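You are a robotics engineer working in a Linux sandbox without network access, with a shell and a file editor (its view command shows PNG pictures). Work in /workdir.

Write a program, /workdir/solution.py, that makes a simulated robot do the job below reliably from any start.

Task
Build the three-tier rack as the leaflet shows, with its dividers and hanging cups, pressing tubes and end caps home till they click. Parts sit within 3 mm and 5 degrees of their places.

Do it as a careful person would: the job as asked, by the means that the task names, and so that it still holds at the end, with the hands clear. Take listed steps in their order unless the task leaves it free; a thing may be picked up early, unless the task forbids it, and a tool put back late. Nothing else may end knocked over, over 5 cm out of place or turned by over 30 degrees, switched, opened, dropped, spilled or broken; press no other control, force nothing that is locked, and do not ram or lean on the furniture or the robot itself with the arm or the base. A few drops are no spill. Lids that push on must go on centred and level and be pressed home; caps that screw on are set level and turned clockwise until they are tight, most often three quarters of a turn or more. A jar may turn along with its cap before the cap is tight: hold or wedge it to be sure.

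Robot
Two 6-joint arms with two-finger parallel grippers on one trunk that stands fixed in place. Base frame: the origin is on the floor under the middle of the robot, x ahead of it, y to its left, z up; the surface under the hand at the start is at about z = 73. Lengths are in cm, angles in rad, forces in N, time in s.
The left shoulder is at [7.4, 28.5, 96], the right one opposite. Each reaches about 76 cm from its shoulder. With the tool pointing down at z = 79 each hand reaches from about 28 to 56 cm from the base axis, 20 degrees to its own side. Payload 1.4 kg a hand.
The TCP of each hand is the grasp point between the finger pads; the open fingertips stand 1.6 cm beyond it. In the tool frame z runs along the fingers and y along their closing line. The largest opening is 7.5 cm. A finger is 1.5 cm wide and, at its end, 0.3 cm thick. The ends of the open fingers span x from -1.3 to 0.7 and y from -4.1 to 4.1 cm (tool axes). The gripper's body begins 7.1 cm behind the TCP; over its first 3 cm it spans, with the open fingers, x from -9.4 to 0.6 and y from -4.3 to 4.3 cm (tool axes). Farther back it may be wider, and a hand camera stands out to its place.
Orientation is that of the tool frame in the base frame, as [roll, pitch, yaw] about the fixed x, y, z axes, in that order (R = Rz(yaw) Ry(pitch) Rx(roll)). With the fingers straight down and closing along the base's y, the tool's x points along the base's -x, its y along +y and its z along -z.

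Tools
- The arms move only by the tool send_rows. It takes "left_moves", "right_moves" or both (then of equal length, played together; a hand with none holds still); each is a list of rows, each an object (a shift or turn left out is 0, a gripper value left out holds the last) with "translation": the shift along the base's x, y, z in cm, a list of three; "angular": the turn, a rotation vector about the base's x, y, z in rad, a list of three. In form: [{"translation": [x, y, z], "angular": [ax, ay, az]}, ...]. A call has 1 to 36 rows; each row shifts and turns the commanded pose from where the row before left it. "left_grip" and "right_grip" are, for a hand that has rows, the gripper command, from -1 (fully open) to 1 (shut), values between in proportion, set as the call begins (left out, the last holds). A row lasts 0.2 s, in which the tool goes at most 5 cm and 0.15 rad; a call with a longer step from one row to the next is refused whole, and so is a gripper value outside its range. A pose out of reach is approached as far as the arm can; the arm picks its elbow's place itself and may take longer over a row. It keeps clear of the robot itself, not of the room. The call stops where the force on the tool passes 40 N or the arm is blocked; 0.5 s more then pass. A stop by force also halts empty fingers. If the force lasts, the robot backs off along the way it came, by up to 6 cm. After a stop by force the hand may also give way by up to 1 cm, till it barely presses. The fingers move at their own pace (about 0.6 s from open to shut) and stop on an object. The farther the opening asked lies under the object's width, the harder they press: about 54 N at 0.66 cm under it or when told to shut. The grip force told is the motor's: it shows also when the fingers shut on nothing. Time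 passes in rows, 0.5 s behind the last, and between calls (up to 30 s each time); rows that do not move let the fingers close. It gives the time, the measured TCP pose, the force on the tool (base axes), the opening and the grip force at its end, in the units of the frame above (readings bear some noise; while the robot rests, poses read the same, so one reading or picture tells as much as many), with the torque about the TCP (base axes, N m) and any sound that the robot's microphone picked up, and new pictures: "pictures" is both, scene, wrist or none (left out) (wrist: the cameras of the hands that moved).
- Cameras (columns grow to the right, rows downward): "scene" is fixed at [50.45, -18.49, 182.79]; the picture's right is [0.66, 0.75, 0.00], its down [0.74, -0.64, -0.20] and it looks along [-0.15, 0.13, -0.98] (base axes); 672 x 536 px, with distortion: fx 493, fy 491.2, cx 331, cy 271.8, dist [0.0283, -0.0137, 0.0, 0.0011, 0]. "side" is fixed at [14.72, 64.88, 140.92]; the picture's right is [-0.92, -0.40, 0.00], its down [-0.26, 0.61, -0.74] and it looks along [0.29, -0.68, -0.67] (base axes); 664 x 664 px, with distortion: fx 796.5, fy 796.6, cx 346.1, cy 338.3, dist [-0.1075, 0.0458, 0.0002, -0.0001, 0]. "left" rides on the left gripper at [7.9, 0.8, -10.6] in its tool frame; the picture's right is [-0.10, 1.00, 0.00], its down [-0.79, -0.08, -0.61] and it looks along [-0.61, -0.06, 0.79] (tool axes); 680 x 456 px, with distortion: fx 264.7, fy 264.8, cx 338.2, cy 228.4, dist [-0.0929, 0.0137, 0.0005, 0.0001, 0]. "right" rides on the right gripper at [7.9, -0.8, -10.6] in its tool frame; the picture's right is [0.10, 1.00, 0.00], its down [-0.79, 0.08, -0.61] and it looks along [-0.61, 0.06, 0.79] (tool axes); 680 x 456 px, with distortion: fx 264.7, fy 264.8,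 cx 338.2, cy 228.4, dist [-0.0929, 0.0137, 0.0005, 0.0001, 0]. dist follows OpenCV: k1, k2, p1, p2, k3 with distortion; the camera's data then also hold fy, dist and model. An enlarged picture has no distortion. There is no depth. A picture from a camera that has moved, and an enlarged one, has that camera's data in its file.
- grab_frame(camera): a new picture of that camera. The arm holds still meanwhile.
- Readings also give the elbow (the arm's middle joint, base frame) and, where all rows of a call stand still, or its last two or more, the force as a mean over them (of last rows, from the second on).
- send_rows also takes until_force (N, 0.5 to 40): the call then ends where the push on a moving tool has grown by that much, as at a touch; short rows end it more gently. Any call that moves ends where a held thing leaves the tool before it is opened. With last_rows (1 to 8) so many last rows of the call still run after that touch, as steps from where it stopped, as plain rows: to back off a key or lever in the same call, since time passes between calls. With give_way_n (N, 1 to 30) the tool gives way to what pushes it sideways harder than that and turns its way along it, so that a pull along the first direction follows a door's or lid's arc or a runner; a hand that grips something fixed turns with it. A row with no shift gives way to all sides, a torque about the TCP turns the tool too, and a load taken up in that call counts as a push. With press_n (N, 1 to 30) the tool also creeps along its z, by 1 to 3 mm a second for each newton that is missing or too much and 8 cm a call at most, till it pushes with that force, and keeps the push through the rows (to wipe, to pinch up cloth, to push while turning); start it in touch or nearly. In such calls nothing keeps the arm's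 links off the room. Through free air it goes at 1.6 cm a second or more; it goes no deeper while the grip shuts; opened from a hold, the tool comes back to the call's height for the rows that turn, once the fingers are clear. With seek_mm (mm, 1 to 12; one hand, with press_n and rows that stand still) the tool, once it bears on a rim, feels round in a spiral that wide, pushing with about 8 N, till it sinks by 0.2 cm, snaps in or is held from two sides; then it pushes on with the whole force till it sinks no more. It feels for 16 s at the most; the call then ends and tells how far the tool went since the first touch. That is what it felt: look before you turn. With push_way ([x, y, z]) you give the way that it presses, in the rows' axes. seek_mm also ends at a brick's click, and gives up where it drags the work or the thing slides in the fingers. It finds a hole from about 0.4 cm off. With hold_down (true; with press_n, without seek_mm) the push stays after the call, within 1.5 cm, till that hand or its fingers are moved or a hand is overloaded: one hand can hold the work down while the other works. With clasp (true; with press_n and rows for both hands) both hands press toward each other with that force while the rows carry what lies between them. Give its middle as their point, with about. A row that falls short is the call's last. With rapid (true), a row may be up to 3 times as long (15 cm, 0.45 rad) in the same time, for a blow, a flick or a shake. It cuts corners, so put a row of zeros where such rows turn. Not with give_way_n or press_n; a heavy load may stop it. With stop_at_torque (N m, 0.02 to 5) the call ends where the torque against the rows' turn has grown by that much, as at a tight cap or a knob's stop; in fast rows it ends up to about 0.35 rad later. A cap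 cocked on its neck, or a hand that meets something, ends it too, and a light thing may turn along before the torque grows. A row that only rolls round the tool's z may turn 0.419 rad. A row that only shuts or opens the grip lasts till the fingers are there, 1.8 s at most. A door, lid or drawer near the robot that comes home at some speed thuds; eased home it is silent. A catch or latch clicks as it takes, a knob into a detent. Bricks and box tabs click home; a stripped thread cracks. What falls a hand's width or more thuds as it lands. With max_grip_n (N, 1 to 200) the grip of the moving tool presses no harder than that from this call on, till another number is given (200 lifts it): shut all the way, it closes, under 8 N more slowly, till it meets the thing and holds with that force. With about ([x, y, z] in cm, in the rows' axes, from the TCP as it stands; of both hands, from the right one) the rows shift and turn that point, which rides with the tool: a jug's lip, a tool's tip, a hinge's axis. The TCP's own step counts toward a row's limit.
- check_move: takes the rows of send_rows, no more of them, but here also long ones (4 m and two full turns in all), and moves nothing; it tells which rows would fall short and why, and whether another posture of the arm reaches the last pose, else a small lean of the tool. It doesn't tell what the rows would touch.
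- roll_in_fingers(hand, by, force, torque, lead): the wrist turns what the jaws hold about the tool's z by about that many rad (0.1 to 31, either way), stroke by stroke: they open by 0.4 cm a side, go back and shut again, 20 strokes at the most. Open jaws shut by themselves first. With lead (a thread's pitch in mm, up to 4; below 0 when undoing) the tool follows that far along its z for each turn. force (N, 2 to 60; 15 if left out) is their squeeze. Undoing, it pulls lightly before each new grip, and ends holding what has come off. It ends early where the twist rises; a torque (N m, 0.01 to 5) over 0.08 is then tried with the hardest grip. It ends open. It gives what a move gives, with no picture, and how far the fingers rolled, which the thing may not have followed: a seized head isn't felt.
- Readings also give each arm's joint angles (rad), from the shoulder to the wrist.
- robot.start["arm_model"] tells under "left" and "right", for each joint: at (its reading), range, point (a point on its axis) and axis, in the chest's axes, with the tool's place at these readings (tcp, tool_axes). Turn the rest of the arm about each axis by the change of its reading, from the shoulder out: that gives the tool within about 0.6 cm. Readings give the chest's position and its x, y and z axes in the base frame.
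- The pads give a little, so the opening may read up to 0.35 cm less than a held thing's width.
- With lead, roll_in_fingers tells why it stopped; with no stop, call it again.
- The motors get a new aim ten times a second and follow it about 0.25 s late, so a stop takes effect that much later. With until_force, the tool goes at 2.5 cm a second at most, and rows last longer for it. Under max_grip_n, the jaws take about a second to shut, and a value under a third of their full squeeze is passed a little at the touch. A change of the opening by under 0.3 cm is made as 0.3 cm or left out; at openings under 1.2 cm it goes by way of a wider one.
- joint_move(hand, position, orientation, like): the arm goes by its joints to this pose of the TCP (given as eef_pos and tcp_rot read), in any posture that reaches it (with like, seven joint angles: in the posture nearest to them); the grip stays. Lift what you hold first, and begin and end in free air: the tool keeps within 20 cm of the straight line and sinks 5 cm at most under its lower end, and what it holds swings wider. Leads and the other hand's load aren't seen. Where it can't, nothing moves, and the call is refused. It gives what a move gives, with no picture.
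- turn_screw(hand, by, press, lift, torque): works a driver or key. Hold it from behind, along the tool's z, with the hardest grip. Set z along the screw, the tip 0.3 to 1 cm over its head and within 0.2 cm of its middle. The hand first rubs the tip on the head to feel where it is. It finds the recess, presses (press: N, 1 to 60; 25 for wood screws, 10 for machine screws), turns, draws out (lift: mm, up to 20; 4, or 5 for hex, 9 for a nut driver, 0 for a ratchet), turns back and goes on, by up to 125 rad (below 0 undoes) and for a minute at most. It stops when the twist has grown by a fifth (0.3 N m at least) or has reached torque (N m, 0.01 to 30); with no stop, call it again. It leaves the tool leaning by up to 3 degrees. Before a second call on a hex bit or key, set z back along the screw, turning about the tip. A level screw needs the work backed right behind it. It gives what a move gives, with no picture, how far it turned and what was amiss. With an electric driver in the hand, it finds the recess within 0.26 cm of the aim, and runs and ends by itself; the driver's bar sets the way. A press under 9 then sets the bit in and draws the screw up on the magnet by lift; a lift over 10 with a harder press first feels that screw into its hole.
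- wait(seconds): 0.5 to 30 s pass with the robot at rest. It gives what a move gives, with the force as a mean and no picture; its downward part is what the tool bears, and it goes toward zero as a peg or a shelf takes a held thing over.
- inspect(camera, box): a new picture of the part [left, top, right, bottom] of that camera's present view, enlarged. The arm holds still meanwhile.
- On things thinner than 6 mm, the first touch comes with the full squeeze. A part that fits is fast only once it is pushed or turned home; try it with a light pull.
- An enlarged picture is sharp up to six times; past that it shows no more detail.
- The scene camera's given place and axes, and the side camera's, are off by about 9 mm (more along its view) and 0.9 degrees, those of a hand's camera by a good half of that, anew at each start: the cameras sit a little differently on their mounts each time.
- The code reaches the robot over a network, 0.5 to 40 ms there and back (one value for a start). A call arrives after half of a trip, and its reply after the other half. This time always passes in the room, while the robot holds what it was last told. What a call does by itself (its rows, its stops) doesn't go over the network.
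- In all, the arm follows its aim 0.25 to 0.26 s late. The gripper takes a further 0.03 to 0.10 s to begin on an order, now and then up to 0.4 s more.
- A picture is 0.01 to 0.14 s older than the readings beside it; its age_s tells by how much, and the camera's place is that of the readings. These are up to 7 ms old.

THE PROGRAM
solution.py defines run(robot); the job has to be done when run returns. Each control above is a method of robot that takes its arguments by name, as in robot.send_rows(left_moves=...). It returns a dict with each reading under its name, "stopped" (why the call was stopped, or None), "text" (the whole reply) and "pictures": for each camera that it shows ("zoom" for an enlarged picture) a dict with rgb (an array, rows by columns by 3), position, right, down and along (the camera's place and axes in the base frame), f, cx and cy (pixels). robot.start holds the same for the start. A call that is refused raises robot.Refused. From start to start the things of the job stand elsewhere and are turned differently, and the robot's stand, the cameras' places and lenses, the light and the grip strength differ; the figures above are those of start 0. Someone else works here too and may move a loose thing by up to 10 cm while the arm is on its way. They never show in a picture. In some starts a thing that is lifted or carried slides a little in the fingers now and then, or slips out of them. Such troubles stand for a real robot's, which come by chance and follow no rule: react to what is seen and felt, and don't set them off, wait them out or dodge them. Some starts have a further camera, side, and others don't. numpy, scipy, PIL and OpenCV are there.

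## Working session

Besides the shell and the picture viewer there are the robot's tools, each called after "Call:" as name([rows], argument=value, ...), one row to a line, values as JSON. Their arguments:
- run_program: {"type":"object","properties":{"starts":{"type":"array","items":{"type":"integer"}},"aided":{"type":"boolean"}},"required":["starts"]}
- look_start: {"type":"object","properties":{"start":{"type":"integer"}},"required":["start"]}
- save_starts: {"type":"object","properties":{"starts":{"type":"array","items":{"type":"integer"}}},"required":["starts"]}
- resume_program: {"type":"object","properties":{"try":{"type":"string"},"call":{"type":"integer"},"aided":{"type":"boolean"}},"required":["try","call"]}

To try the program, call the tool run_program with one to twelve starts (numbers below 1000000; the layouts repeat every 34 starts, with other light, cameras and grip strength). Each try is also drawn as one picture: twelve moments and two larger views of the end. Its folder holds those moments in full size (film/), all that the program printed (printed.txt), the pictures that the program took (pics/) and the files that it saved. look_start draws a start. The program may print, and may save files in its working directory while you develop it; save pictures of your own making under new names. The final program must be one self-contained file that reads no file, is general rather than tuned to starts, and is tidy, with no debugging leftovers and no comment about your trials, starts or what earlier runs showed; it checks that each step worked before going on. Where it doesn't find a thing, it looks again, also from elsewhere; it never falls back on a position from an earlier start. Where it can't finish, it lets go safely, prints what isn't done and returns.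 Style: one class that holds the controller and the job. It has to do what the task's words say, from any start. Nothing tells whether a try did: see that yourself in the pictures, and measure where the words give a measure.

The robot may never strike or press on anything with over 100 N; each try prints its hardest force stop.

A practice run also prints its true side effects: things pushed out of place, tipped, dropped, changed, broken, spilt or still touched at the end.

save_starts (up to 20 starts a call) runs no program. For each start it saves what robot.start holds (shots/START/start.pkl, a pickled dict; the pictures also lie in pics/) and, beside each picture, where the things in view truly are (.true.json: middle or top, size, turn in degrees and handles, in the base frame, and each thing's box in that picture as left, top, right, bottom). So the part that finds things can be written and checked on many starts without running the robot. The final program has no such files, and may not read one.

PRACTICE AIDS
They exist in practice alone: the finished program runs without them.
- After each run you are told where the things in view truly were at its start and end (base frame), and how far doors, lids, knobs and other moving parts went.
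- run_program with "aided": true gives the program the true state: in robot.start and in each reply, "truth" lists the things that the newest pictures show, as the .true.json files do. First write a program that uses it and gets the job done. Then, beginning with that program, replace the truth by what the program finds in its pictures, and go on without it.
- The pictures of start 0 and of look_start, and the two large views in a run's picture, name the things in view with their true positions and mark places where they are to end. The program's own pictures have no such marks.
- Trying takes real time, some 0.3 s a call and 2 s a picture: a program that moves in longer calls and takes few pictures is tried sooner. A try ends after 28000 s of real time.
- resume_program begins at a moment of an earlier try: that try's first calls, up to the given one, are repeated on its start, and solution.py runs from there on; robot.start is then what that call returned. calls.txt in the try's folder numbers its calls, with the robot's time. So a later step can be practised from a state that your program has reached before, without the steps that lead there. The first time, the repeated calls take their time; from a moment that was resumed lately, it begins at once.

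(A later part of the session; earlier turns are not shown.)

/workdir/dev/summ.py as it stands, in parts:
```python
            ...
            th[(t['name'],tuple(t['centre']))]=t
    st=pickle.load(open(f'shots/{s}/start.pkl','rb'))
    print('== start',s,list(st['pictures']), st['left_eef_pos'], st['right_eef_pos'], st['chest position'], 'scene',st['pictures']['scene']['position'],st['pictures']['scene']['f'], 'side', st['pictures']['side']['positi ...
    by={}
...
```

```bash
cd /workdir; cat > dev/mont.py <<'E'
import pickle,numpy as np,cv2,sys
cam=sys.argv[1]; ss=list(map(int,sys.argv[3:]))
ims=[]
for s in ss:
    st=pickle.load(open(f'shots/{s}/start.pkl','rb'))
    im=st['pictures'][cam]['rgb'].copy()
    im=cv2.resize(im,(660,int(660*im.shape[0]/im.shape[1])))
    c=np.zeros((560,660,3),np.uint8); c[:min(560,im.shape[0])]=im[:560]
    cv2.putText(c,str(s),(5,25),0,0.9,(255,255,0),2)
    ims.append(c)
while len(ims)%3: ims.append(np.zeros_like(ims[0]))
M=np.vstack([np.hstack(ims[i:i+3]) for i in range(0,len(ims),3)])
cv2.imwrite(sys.argv[2],M[...,::-1])
E
python3 dev/mont.py scene dev/m1.png 1 2 3 4 5 6 7 8 9
```

```text
(no output)
```

View /workdir/dev/m1.png

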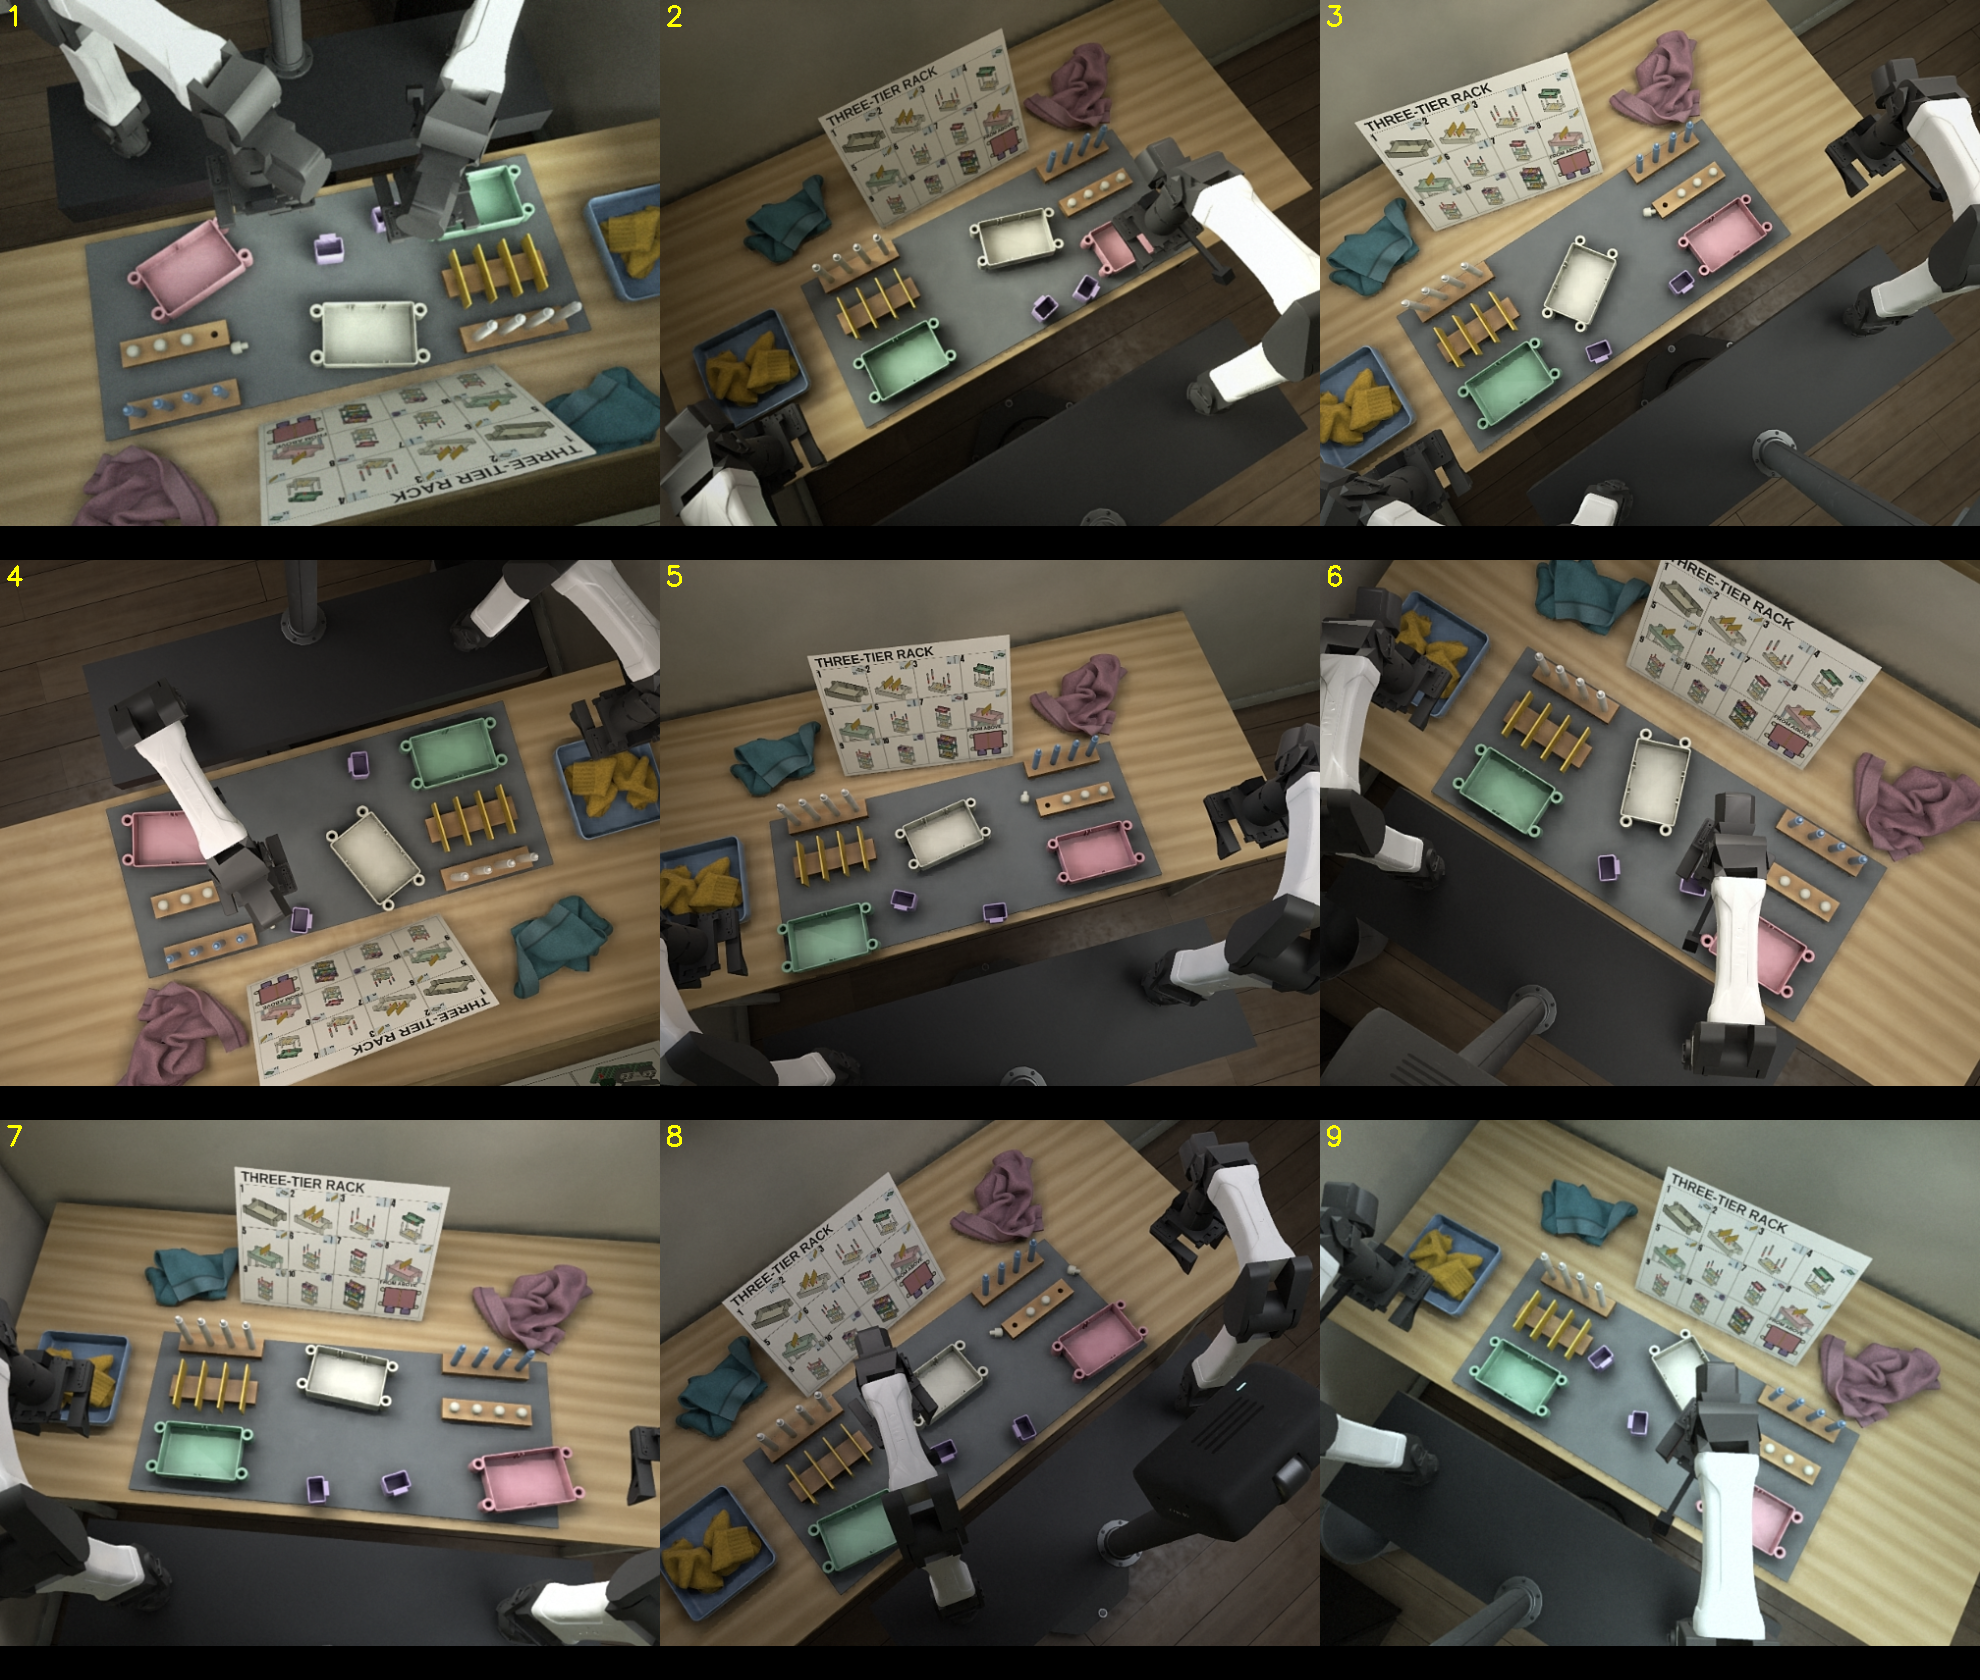

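```bash
cd /workdir; python3 dev/mont.py scene dev/m2.png 10 11 12 13 14 15 16 17 18 19 20 21;python3 dev/mont.py scene dev/m3.png 22 23 24 25 26 27 28 29 30 31 32 33; cat > dev/summ2.py <<'E'
import json,glob,pickle,numpy as np
names=set()
for s in range(34):
    th={}
    for f in glob.glob(f'shots/{s}/pics/*.true.json'):
        for t in json.load(open(f))['things']:
            th[(t['name'],tuple(t['centre']))]=t; names.add((t['name'],tuple(t['size']),t['tilt'],tuple(t['foot_top_z'])))
    by={}
    for (n,c),t in sorted(th.items()):
        by.setdefault(n,[]).append((c[0],c[1],t['yaw']))
    d=np.mean(by['yellow tray divider'],0).round(1)
    print(s,'div',d,'C',by['cream rack tray'],'G',by['green rack tray'],'P',by['pink rack tray'],'cups',by['purple hanging cup'])
for n in sorted(names): print(n)
E
python3 dev/summ2.py
```

```text
0 div [ 40.5  23.  -90. ] C [(40.4, -12.4, -42.0)] G [(24.6, 18.8, 71.0)] P [(27.0, -38.8, 88.0)] cups [(18.7, -14.0, -1.0), (23.9, -1.9, -170.0)]
1 div [ 40.5  28.  -90. ] C [(46.5, 3.0, 78.0)] G [(26.5, 28.0, -90.0)] P [(27.8, -25.1, -66.0)] cups [(26.3, 11.5, -85.0), (29.8, -0.3, 84.0)]
2 div [ 55.5  18.  -90. ] C [(54.3, -17.0, 75.0)] G [(41.5, 18.0, -90.0)] P [(41.5, -40.0, -90.0)] cups [(35.7, -24.7, 119.0), (36.8, -14.0, -76.0)]
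3 div [ 50.5  37.5 -89. ] C [(46.3, 12.9, 123.0)] G [(36.5, 37.3, -89.0)] P [(37.1, -20.7, -89.0)] cups [(31.0, 17.8, 77.0), (33.2, -5.9, 93.0)]
4 div [ 40.5  23.  -90. ] C [(42.9, 1.6, -157.0)] G [(26.5, 23.0, -90.0)] P [(28.0, -36.6, 77.0)] cups [(23.6, 3.5, 170.0), (50.9, -16.0, -21.0)]
5 div [ 50.5  28.  -90. ] C [(49.5, 2.6, 101.0)] G [(32.9, 31.7, 90.0)] P [(36.5, -30.0, -90.0)] cups [(28.5, -4.2, 82.0), (36.2, 14.6, 64.0)]
6 div [ 40.5  28.  -90. ] C [(43.6, 4.1, 20.0)] G [(26.5, 28.0, -90.0)] P [(26.5, -30.0, -90.0)] cups [(24.3, 2.6, -143.0), (30.5, -13.0, -71.0)]
7 div [ 46.   28.3 -90. ] C [(50.8, 0.0, -98.0)] G [(32.0, 28.4, -90.0)] P [(31.7, -36.8, -78.0)] cups [(25.9, 4.1, -170.0), (28.3, -11.1, 112.0)]
8 div [ 45.4  33.9 -90. ] C [(44.9, 4.9, -90.0)] G [(30.1, 36.4, 76.0)] P [(30.3, -29.3, 85.0)] cups [(25.3, -2.3, -15.0), (31.9, 13.8, 75.0)]
9 div [ 45.7  27.3 -90. ] C [(51.1, -5.7, 60.0)] G [(31.7, 27.3, -90.0)] P [(31.7, -30.7, -90.0)] cups [(35.9, -1.2, 25.0), (44.4, 13.2, 161.0)]
10 div [ 46.4  37.4 -90. ] C [(51.9, 12.2, 97.0)] G [(32.4, 37.5, -90.0)] P [(31.3, -26.4, 80.0)] cups [(29.3, 10.0, 123.0), (30.1, 19.3, 159.0)]
11 div [ 40.5  28.  -90. ] C [(46.3, -1.5, 78.0)] G [(26.5, 28.0, -90.0)] P [(26.8, -33.6, -87.0)] cups [(33.9, -8.7, -109.0), (45.2, -17.2, 3.0)]
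12 div [ 40.5  28.  -90. ] C [(43.5, 2.6, 141.0)] G [(26.5, 28.0, -90.0)] P [(26.3, -25.6, 79.0)] cups [(23.3, 10.9, 109.0), (27.0, -1.9, 75.0)]
13 div [ 45.8  23.8 -91. ] C [(36.5, -5.2, -4.0)] G [(31.8, 23.9, -91.0)] P [(29.8, -39.7, 108.0)] cups [(32.1, -15.5, 1.0), (42.8, 9.5, 144.0)]
14 div [ 47.1  18.6 -90. ] C [(54.3, -15.4, 81.0)] G [(32.0, 22.9, 98.0)] P [(33.4, -39.5, -90.0)] cups [(37.5, -4.8, -151.0), (40.2, -15.9, 50.0)]
15 div [ 40.5  23.  -90. ] C [(40.0, -6.0, -90.0)] G [(26.5, 23.0, -90.0)] P [(26.5, -35.0, -90.0)] cups [(29.8, -6.6, 134.0), (49.5, 6.5, -106.0)]
16 div [ 51.6  29.1 -90. ] C [(54.0, 10.1, 176.0)] G [(37.6, 29.0, -90.0)] P [(38.1, -29.0, -90.0)] cups [(37.2, 8.5, 56.0), (38.3, -9.6, 5.0)]
17 div [ 40.5  18.  -90. ] C [(40.7, -13.5, -176.0)] G [(24.1, 22.6, 101.0)] P [(28.9, -40.7, -92.0)] cups [(19.2, -15.8, -6.0), (25.6, -25.0, 135.0)]
18 div [ 46.8  28.7 -91. ] C [(52.7, -1.1, 109.0)] G [(30.5, 25.6, -105.0)] P [(32.8, -27.3, 102.0)] cups [(27.3, 6.9, -151.0), (28.9, -10.9, 78.0)]
19 div [ 45.5  33.  -90. ] C [(47.7, -2.1, -57.0)] G [(31.5, 33.0, -90.0)] P [(31.0, -31.7, 103.0)] cups [(24.5, -4.4, -7.0), (43.0, 19.1, -86.0)]
20 div [ 40.5  33.  -90. ] C [(45.0, 10.6, -162.0)] G [(23.7, 35.5, -83.0)] P [(26.4, -28.2, -74.0)] cups [(23.0, 4.9, 99.0), (26.0, 12.7, 116.0)]
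21 div [ 40.5  33.  -90. ] C [(46.4, 7.8, 178.0)] G [(24.3, 41.0, -87.0)] P [(30.0, -35.9, -96.0)] cups [(22.5, 2.8, 72.0), (50.6, 19.9, -16.0)]
22 div [ 40.5  28.  -90. ] C [(43.2, 1.6, -57.0)] G [(26.5, 28.0, -90.0)] P [(30.3, -38.5, -83.0)] cups [(23.8, -1.9, -19.0), (24.3, 11.5, -114.0)]
23 div [ 40.5  33.  -90. ] C [(45.9, 4.0, 179.0)] G [(25.9, 31.1, 75.0)] P [(28.3, -32.8, -75.0)] cups [(27.4, 3.8, -14.0), (39.1, -7.6, 45.0)]
24 div [ 45.5  38.  -90. ] C [(44.7, 21.3, -176.0)] G [(31.1, 44.2, 105.0)] P [(31.5, -20.0, -90.0)] cups [(25.0, 19.7, -75.0), (29.1, 7.1, 82.0)]
25 div [ 45.3  22.8 -89. ] C [(42.0, -8.9, 84.0)] G [(31.3, 22.7, -89.0)] P [(31.0, -43.7, -62.0)] cups [(26.5, -7.1, 44.0), (29.7, 8.1, 102.0)]
26 div [ 40.5  28.  -90. ] C [(49.0, -4.0, -91.0)] G [(24.5, 30.3, -106.0)] P [(26.5, -30.0, -90.0)] cups [(22.6, 2.3, 144.0), (26.4, -7.3, 121.0)]
27 div [ 52.   19.1 -91. ] C [(50.9, -14.8, -39.0)] G [(35.7, 19.4, -108.0)] P [(36.9, -45.4, 86.0)] cups [(30.7, -0.1, -153.0), (31.7, -16.3, -101.0)]
28 div [ 40.2  38.7 -90. ] C [(45.8, 15.5, 13.0)] G [(26.1, 38.6, -90.0)] P [(27.4, -26.6, 90.0)] cups [(19.6, 17.8, 86.0), (26.3, -2.0, -92.0)]
29 div [ 40.5  18.  -90. ] C [(42.3, -21.6, 177.0)] G [(26.5, 18.0, -90.0)] P [(29.7, -47.3, 90.0)] cups [(20.4, -16.2, -11.0), (23.5, -25.6, -17.0)]
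30 div [ 41.5  22.  -90. ] C [(45.5, -7.4, -17.0)] G [(27.1, 23.9, 94.0)] P [(28.3, -39.1, 104.0)] cups [(23.2, 4.3, -2.0), (27.3, -6.4, 8.0)]
31 div [ 40.5  23.  -90. ] C [(41.4, -8.3, 46.0)] G [(26.5, 23.0, -90.0)] P [(26.5, -35.0, -90.0)] cups [(23.8, -16.9, -96.0), (53.0, 7.0, -158.0)]
32 div [ 40.9  38.3 -89. ] C [(43.9, 11.5, 9.0)] G [(26.9, 38.2, -89.0)] P [(27.5, -19.8, -89.0)] cups [(25.9, 12.4, -88.0), (42.1, -3.4, -34.0)]
33 div [ 50.4  32.5 -90. ] C [(53.9, 7.1, -117.0)] G [(32.1, 34.6, -94.0)] P [(37.4, -29.3, -94.0)] cups [(31.8, -0.5, 42.0), (36.0, 14.2, -60.0)]
('cream rack tray', (20.3, 11.0, 3.6), 0, (73.6, 77.2))
('green rack tray', (20.3, 11.0, 3.6), 0, (73.6, 77.2))
('long white tube', (1.6, 1.6, 12.7), 0, (73.9, 86.6))
('pink rack tray', (20.3, 11.0, 3.6), 0, (73.6, 77.2))
('purple hanging cup', (5.0, 4.1, 4.9), 0, (73.6, 78.5))
('short blue tube', (1.6, 1.6, 10.2), 0, (73.9, 84.1))
('yellow tray divider', (0.4, 10.3, 4.0), 0, (74.2, 78.2))
```

View /workdir/dev/m2.png

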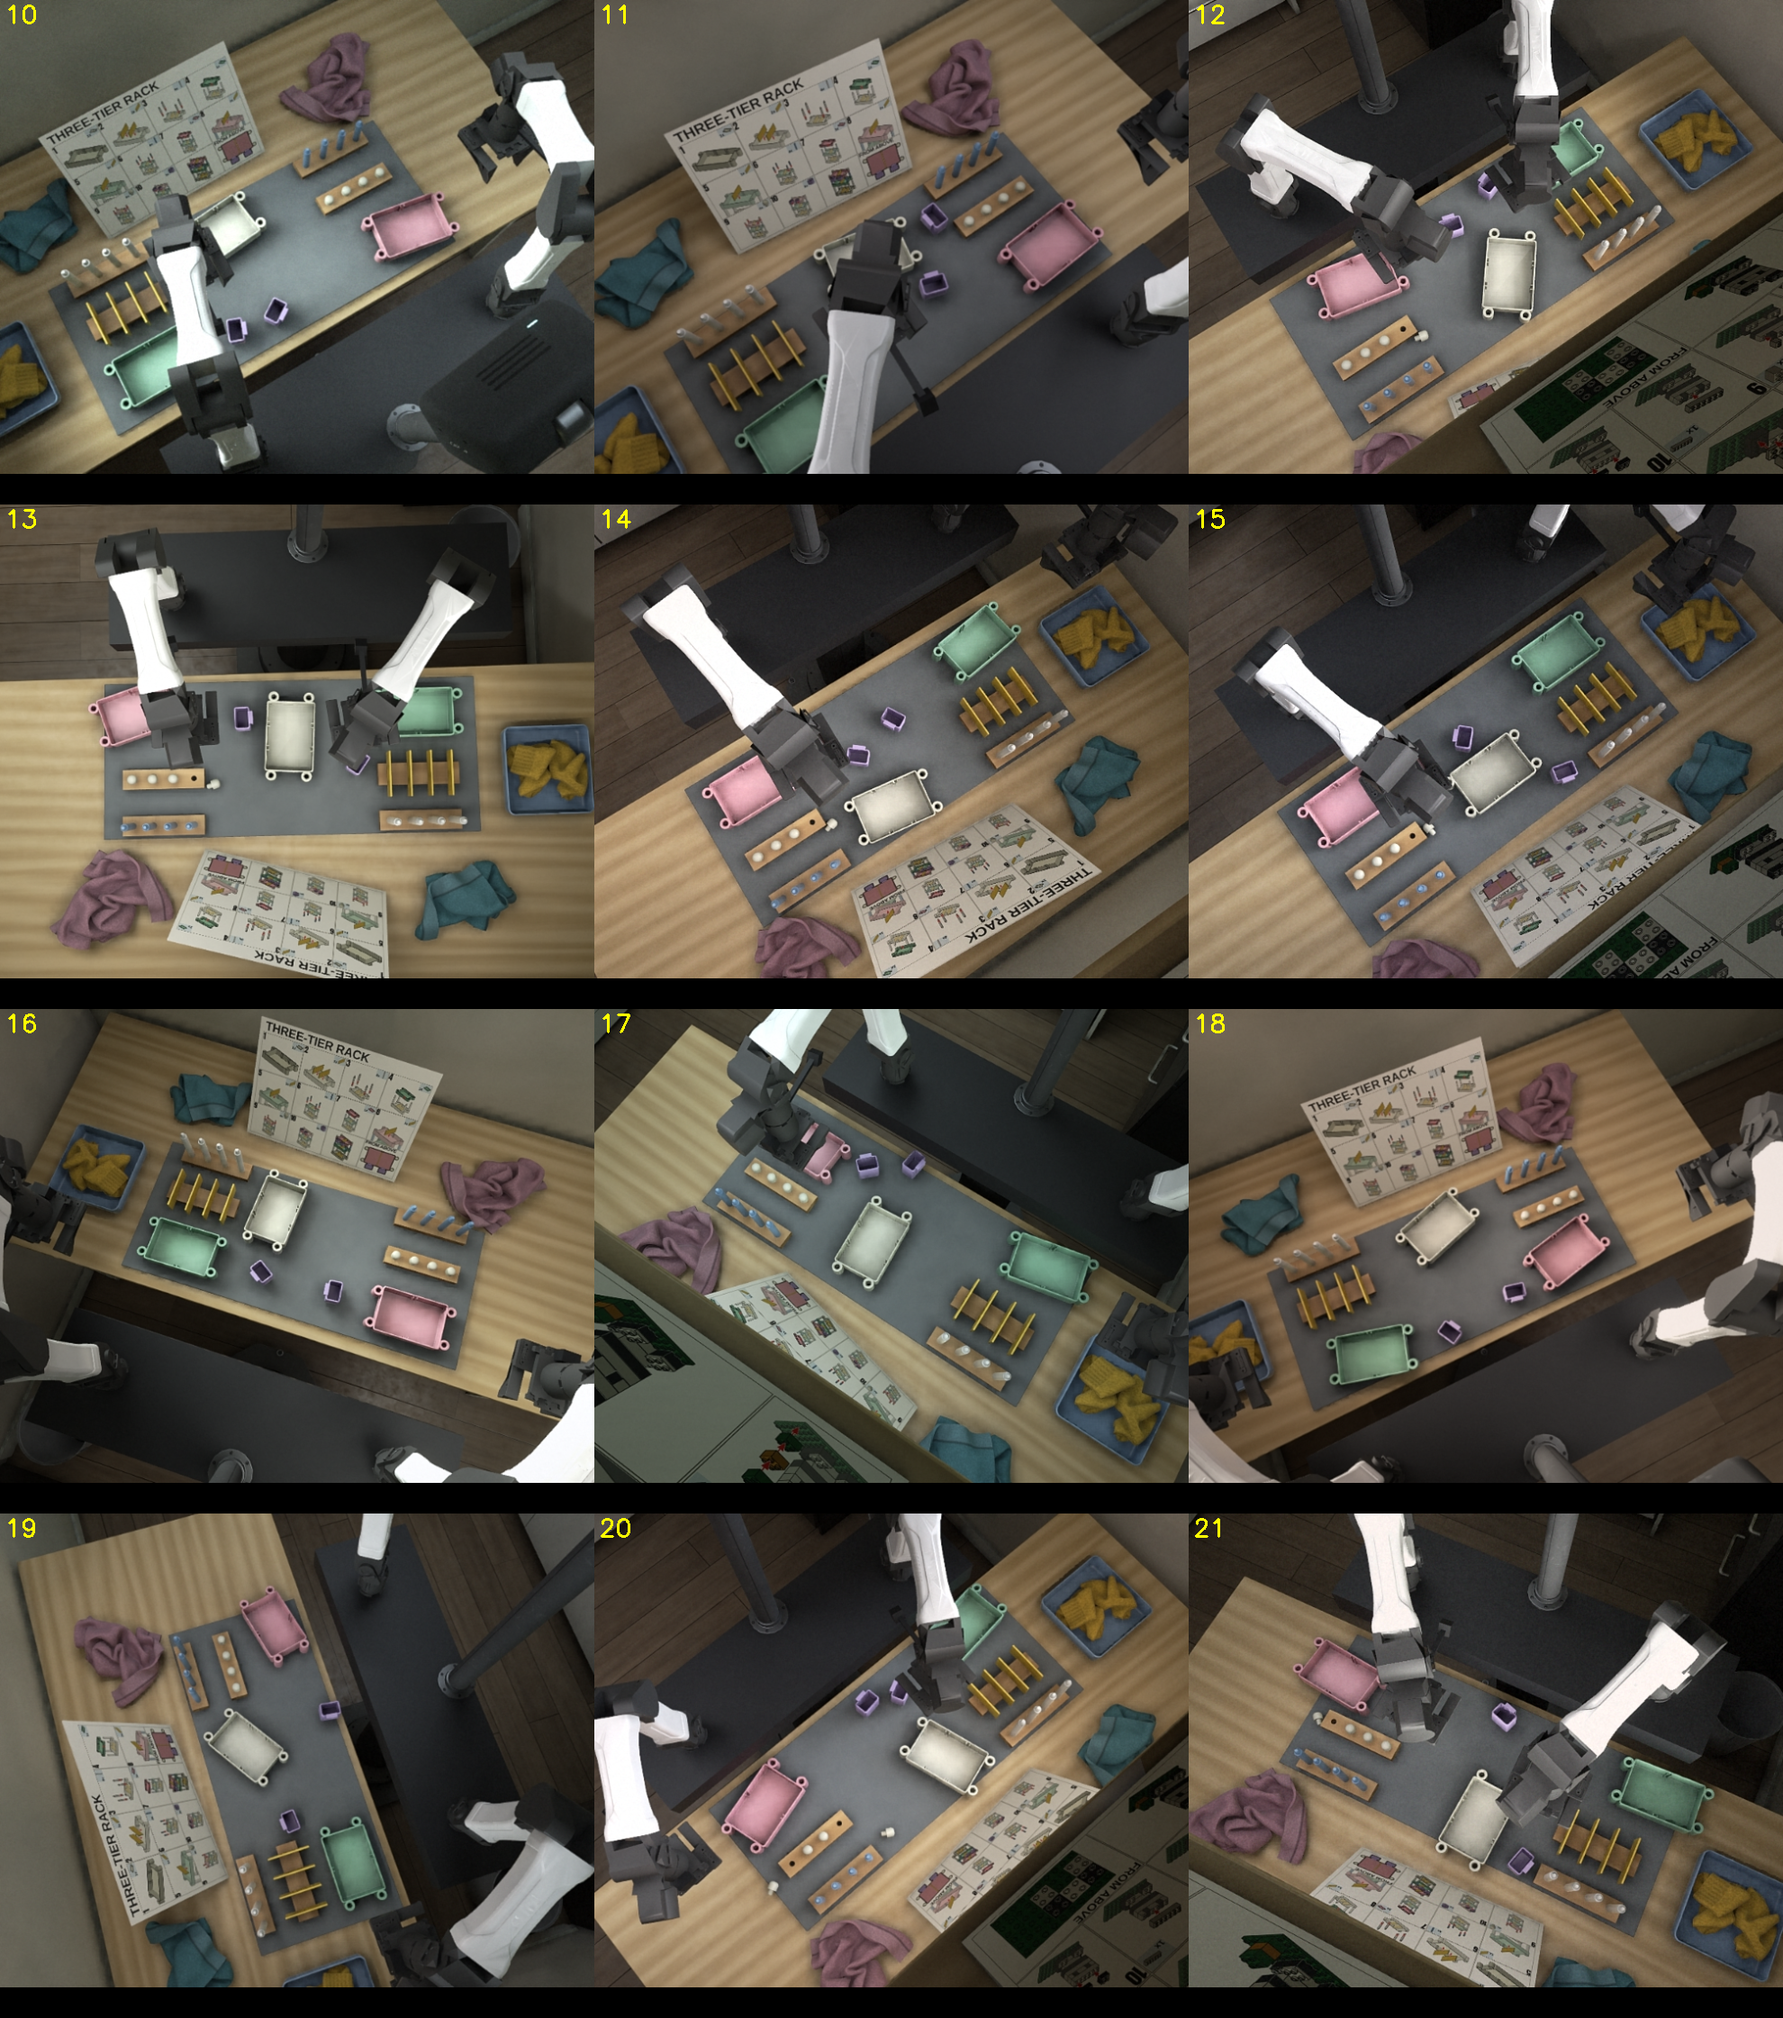

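View /workdir/dev/m3.png

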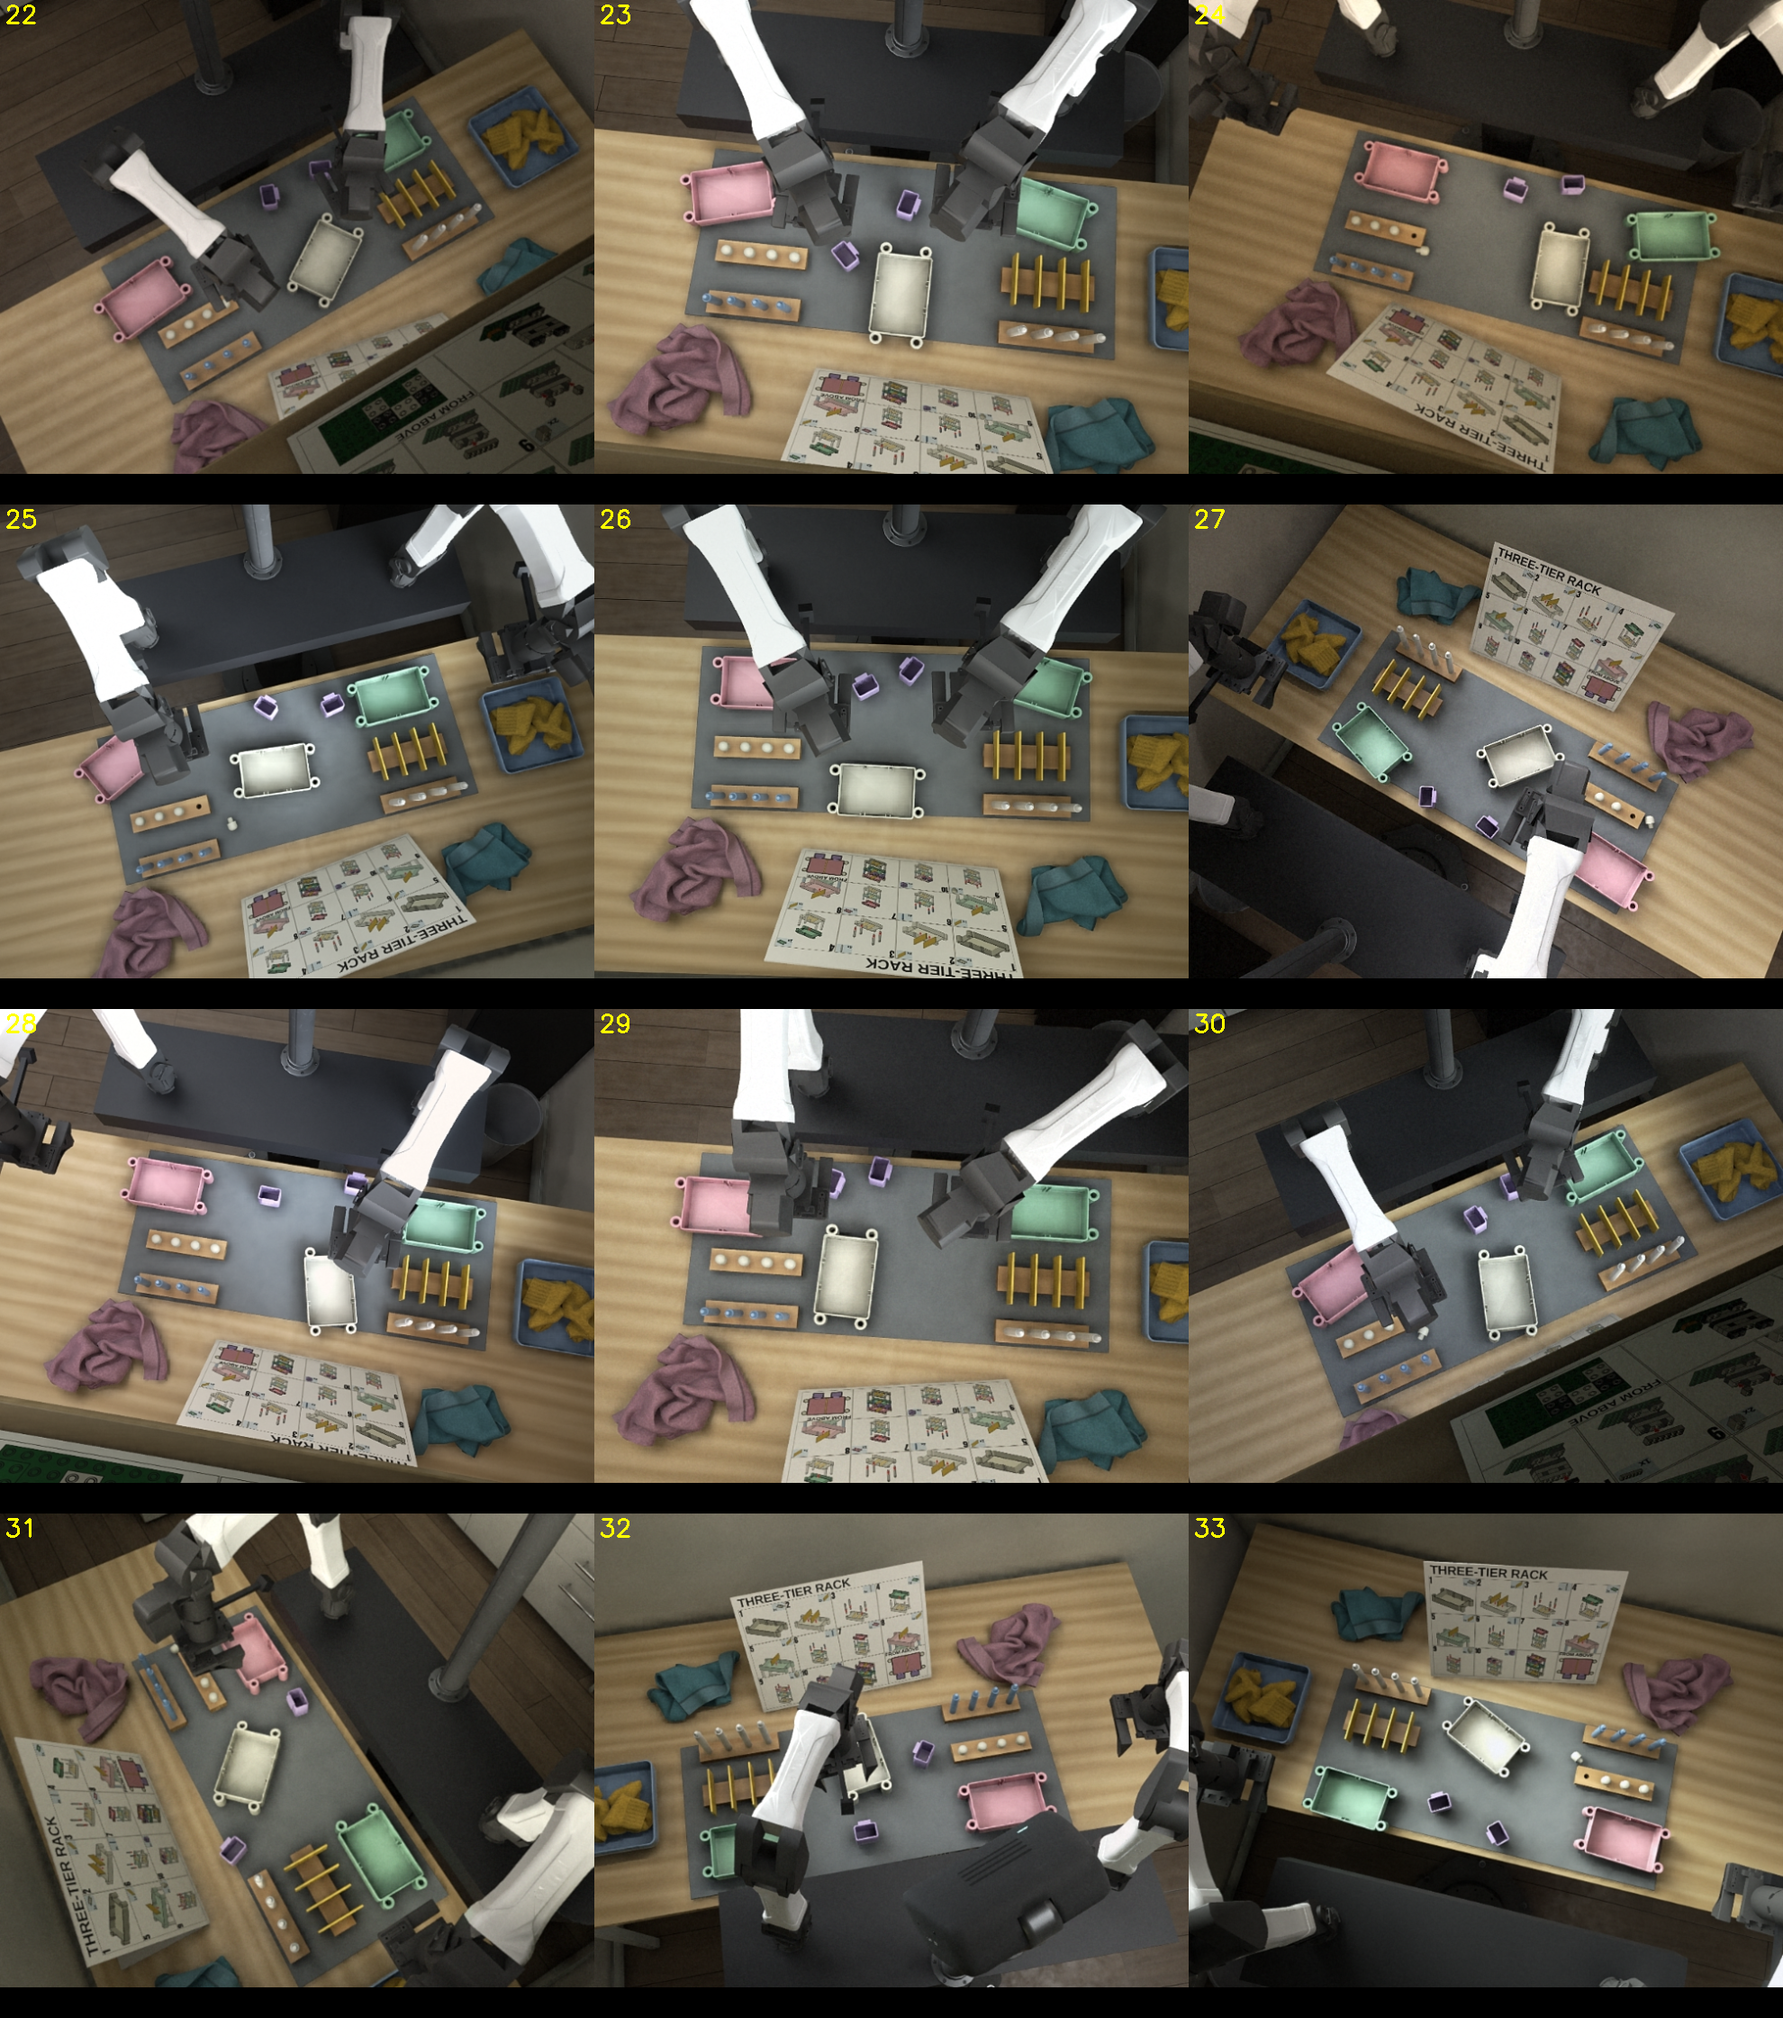

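```bash
cd /workdir; cat > solution.py <<'E'
import numpy as np, cv2, pickle, time, os, sys
def run(robot):
    print(os.getcwd(), sys.version, os.listdir('.'))
    print([m for m in dir(robot) if not m.startswith('_')])
    t=time.time()
    def z(name,cam,box):
        r=robot.inspect(camera=cam,box=box)
        p=r['pictures']['zoom']
        print(name,{k:(v.shape if k=='rgb' else v) for k,v in p.items()}, r['time_s'] if 'time_s' in r else None, time.time()-t)
        return r
    r=z('leaf','scene',[230,40,470,210])
    print(r.keys()); print(r['text'])
    for i,(x,y) in enumerate([(236,50),(340,58),(236,120),(335,125)]):
        z('l%d'%i,'scene',[x,y,x+120,y+85])
    z('tray','scene',[296,210,416,310])
    z('caps','scene',[440,210,560,320])
    z('cups','scene',[300,340,430,410])
    z('div','scene',[160,190,280,300])
    print(robot.start.get('truth'))
E
```

```text
(no output)
```

Call:
run_program(starts=[7], aided=true)

```text
start 7: the program ran to its end; ended at 0 s after 9 calls; force stops 0; side effects: none; picture: runs/003_start7/film.png
truly, at the start (base frame, cm): cream rack tray middle [50.8, 0.0, 75.4], turned -98.0 degrees; green rack tray middle [32.0, 28.4, 75.4], turned -90.0 degrees; pink rack tray middle [31.7, -36.8, 75.4], turned -78.0 degrees; yellow tray divider middle [46.0, 35.2, 76.2], turned -90.0 degrees; yellow tray divider middle [46.0, 30.6, 76.2], turned -90.0 degrees; yellow tray divider middle [46.0, 26.0, 76.2], turned -90.0 degrees; yellow tray divider middle [45.9, 21.4, 76.2], turned -90.0 degrees; purple hanging cup middle [25.9, 4.1, 76.0], turned -170.0 degrees; purple hanging cup middle [28.3, -11.1, 76.0], turned 112.0 degrees; long white tube middle [56.5, 35.1, 80.2], turned -90.0 degrees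; long white tube middle [56.5, 30.5, 80.2], turned -90.0 degrees; long white tube middle [56.5, 25.9, 80.2], turned -90.0 degrees; long white tube middle [56.4, 21.3, 80.2], turned -90.0 degrees; short blue tube middle [56.1, -22.9, 79.0], turned -90.0 degrees; short blue tube middle [56.1, -27.5, 79.0], turned -90.0 degrees; short blue tube middle [56.1, -32.1, 79.0], turned -90.0 degrees
truly, at the end (base frame, cm): cream rack tray middle [50.8, 0.0, 75.4], turned -98.0 degrees; green rack tray middle [32.0, 28.4, 75.4], turned -90.0 degrees; pink rack tray middle [31.7, -36.8, 75.4], turned -78.0 degrees; yellow tray divider middle [46.0, 35.2, 76.2], turned -90.0 degrees; yellow tray divider middle [46.0, 30.6, 76.2], turned -90.0 degrees; yellow tray divider middle [46.0, 26.0, 76.2], turned -90.0 degrees; yellow tray divider middle [45.9, 21.4, 76.2], turned -90.0 degrees; purple hanging cup middle [25.9, 4.1, 76.0], turned -170.0 degrees; purple hanging cup middle [28.3, -11.1, 76.0], turned 112.0 degrees; long white tube middle [56.5, 35.1, 80.2], turned -90.0 degrees; long white tube middle [56.5, 30.5, 80.2], turned -90.0 degrees; long white tube middle [56.5, 25.9, 80.2], turned -90.0 degrees; long white tube middle [56.4, 21.3, 80.2], turned -90.0 degrees; short blue tube middle [56.1, -22.9, 79.0], turned -90.0 degrees; short blue tube middle [56.1, -27.5, 79.0], turned -90.0 degrees; short blue tube middle [56.1, -32.1, 79.0], turned -90.0 degrees
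ray([  7.77,   1.47, 179.45]), 'right': array([ 0.0851, -0.9964,  0.    ]), 'down': array([-0.9271, -0.0792, -0.3665]), 'along': array([ 0.3651,  0.0312, -0.9304]), 'f': 2569.4, 'cx': 875.7, 'cy': 399.6, 'age_s': 0.125, 'rgb': (538, 672, 3)} None 7.060568809509277
[{'name': 'cream rack tray', 'centre': [50.8, 0.0, 75.4], 'size': [20.3, 11.0, 3.6], 'yaw': -98.0, 'tilt': 0, 'foot_top_z': [73.6, 77.2]}, {'name': 'green rack tray', 'centre': [32.0, 28.4, 75.4], 'size': [20.3, 11.0, 3.6], 'yaw': -90.0, 'tilt': 0, 'foot_top_z': [73.6, 77.2]}, {'name': 'pink rack tray', 'centre': [31.7, -36.8, 75.4], 'size': [20.3, 11.0, 3.6], 'yaw': -78.0, 'tilt': 0, 'foot_top_z': [73.6, 77.2]}, {'name': 'yellow tray divider', 'centre': [46.0, 35.2, 76.2], 'size': [0.4, 10.3, 4.0], 'yaw': -90.0, 'tilt': 0, 'foot_top_z': [74.2, 78.2]}, {'name': 'yellow tray divider', 'centre': [46.0, 30.6, 76.2], 'size': [0.4, 10.3, 4.0], 'yaw': -90.0, 'tilt': 0, 'foot_top_z': [74.2, 78.2]}, {'name': 'yellow tray divider', 'centre': [46.0, 26.0, 76.2], 'size': [0.4, 10.3, 4.0], 'yaw': -90.0, 'tilt': 0, 'foot_top_z': [74.2, 78.2]}, {'name': 'yellow tray divider', 'centre': [45.9, 21.4, 76.2], 'size': [0.4, 10.3, 4.0], 'yaw': -90.0, 'tilt': 0, 'foot_top_z': [74.2, 78.2]}, {'name': 'purple hanging cup', 'centre': [25.9, 4.1, 76.0], 'size': [5.0, 4.1, 4.9], 'yaw': -170.0, 'tilt': 0, 'foot_top_z': [73.6, 78.5]}, {'name': 'purple hanging cup', 'centre': [28.3, -11.1, 76.0], 'size': [5.0, 4.1, 4.9], 'yaw': 112.0, 'tilt': 0, 'foot_top_z': [73.6, 78.5]}, {'name': 'long white tube', 'centre': [56.5, 35.1, 80.2], 'size': [1.6, 1.6, 12.7], 'yaw': -90.0, 'tilt': 0, 'foot_top_z': [73.9, 86.6]}, {'name': 'long white tube', 'centre': [56.5, 30.5, 80.2], 'size': [1.6, 1.6, 12.7], 'yaw': -90.0, 'tilt': 0, 'foot_top_z': [73.9, 86.6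]}, {'name': 'long white tube', 'centre': [56.5, 25.9, 80.2], 'size': [1.6, 1.6, 12.7], 'yaw': -90.0, 'tilt': 0, 'foot_top_z': [73.9, 86.6]}, {'name': 'long white tube', 'centre': [56.4, 21.3, 80.2], 'size': [1.6, 1.6, 12.7], 'yaw': -90.0, 'tilt': 0, 'foot_top_z': [73.9, 86.6]}, {'name': 'short blue tube', 'centre': [56.1, -22.9, 79.0], 'size': [1.6, 1.6, 10.2], 'yaw': -90.0, 'tilt': 0, 'foot_top_z': [73.9, 84.1]}, {'name': 'short blue tube', 'centre': [56.1, -27.5, 79.0], 'size': [1.6, 1.6, 10.2], 'yaw': -90.0, 'tilt': 0, 'foot_top_z': [73.9, 84.1]}, {'name': 'short blue tube', 'centre': [56.1, -32.1, 79.0], 'size': [1.6, 1.6, 10.2], 'yaw': -90.0, 'tilt': 0, 'foot_top_z': [73.9, 84.1]}]
```

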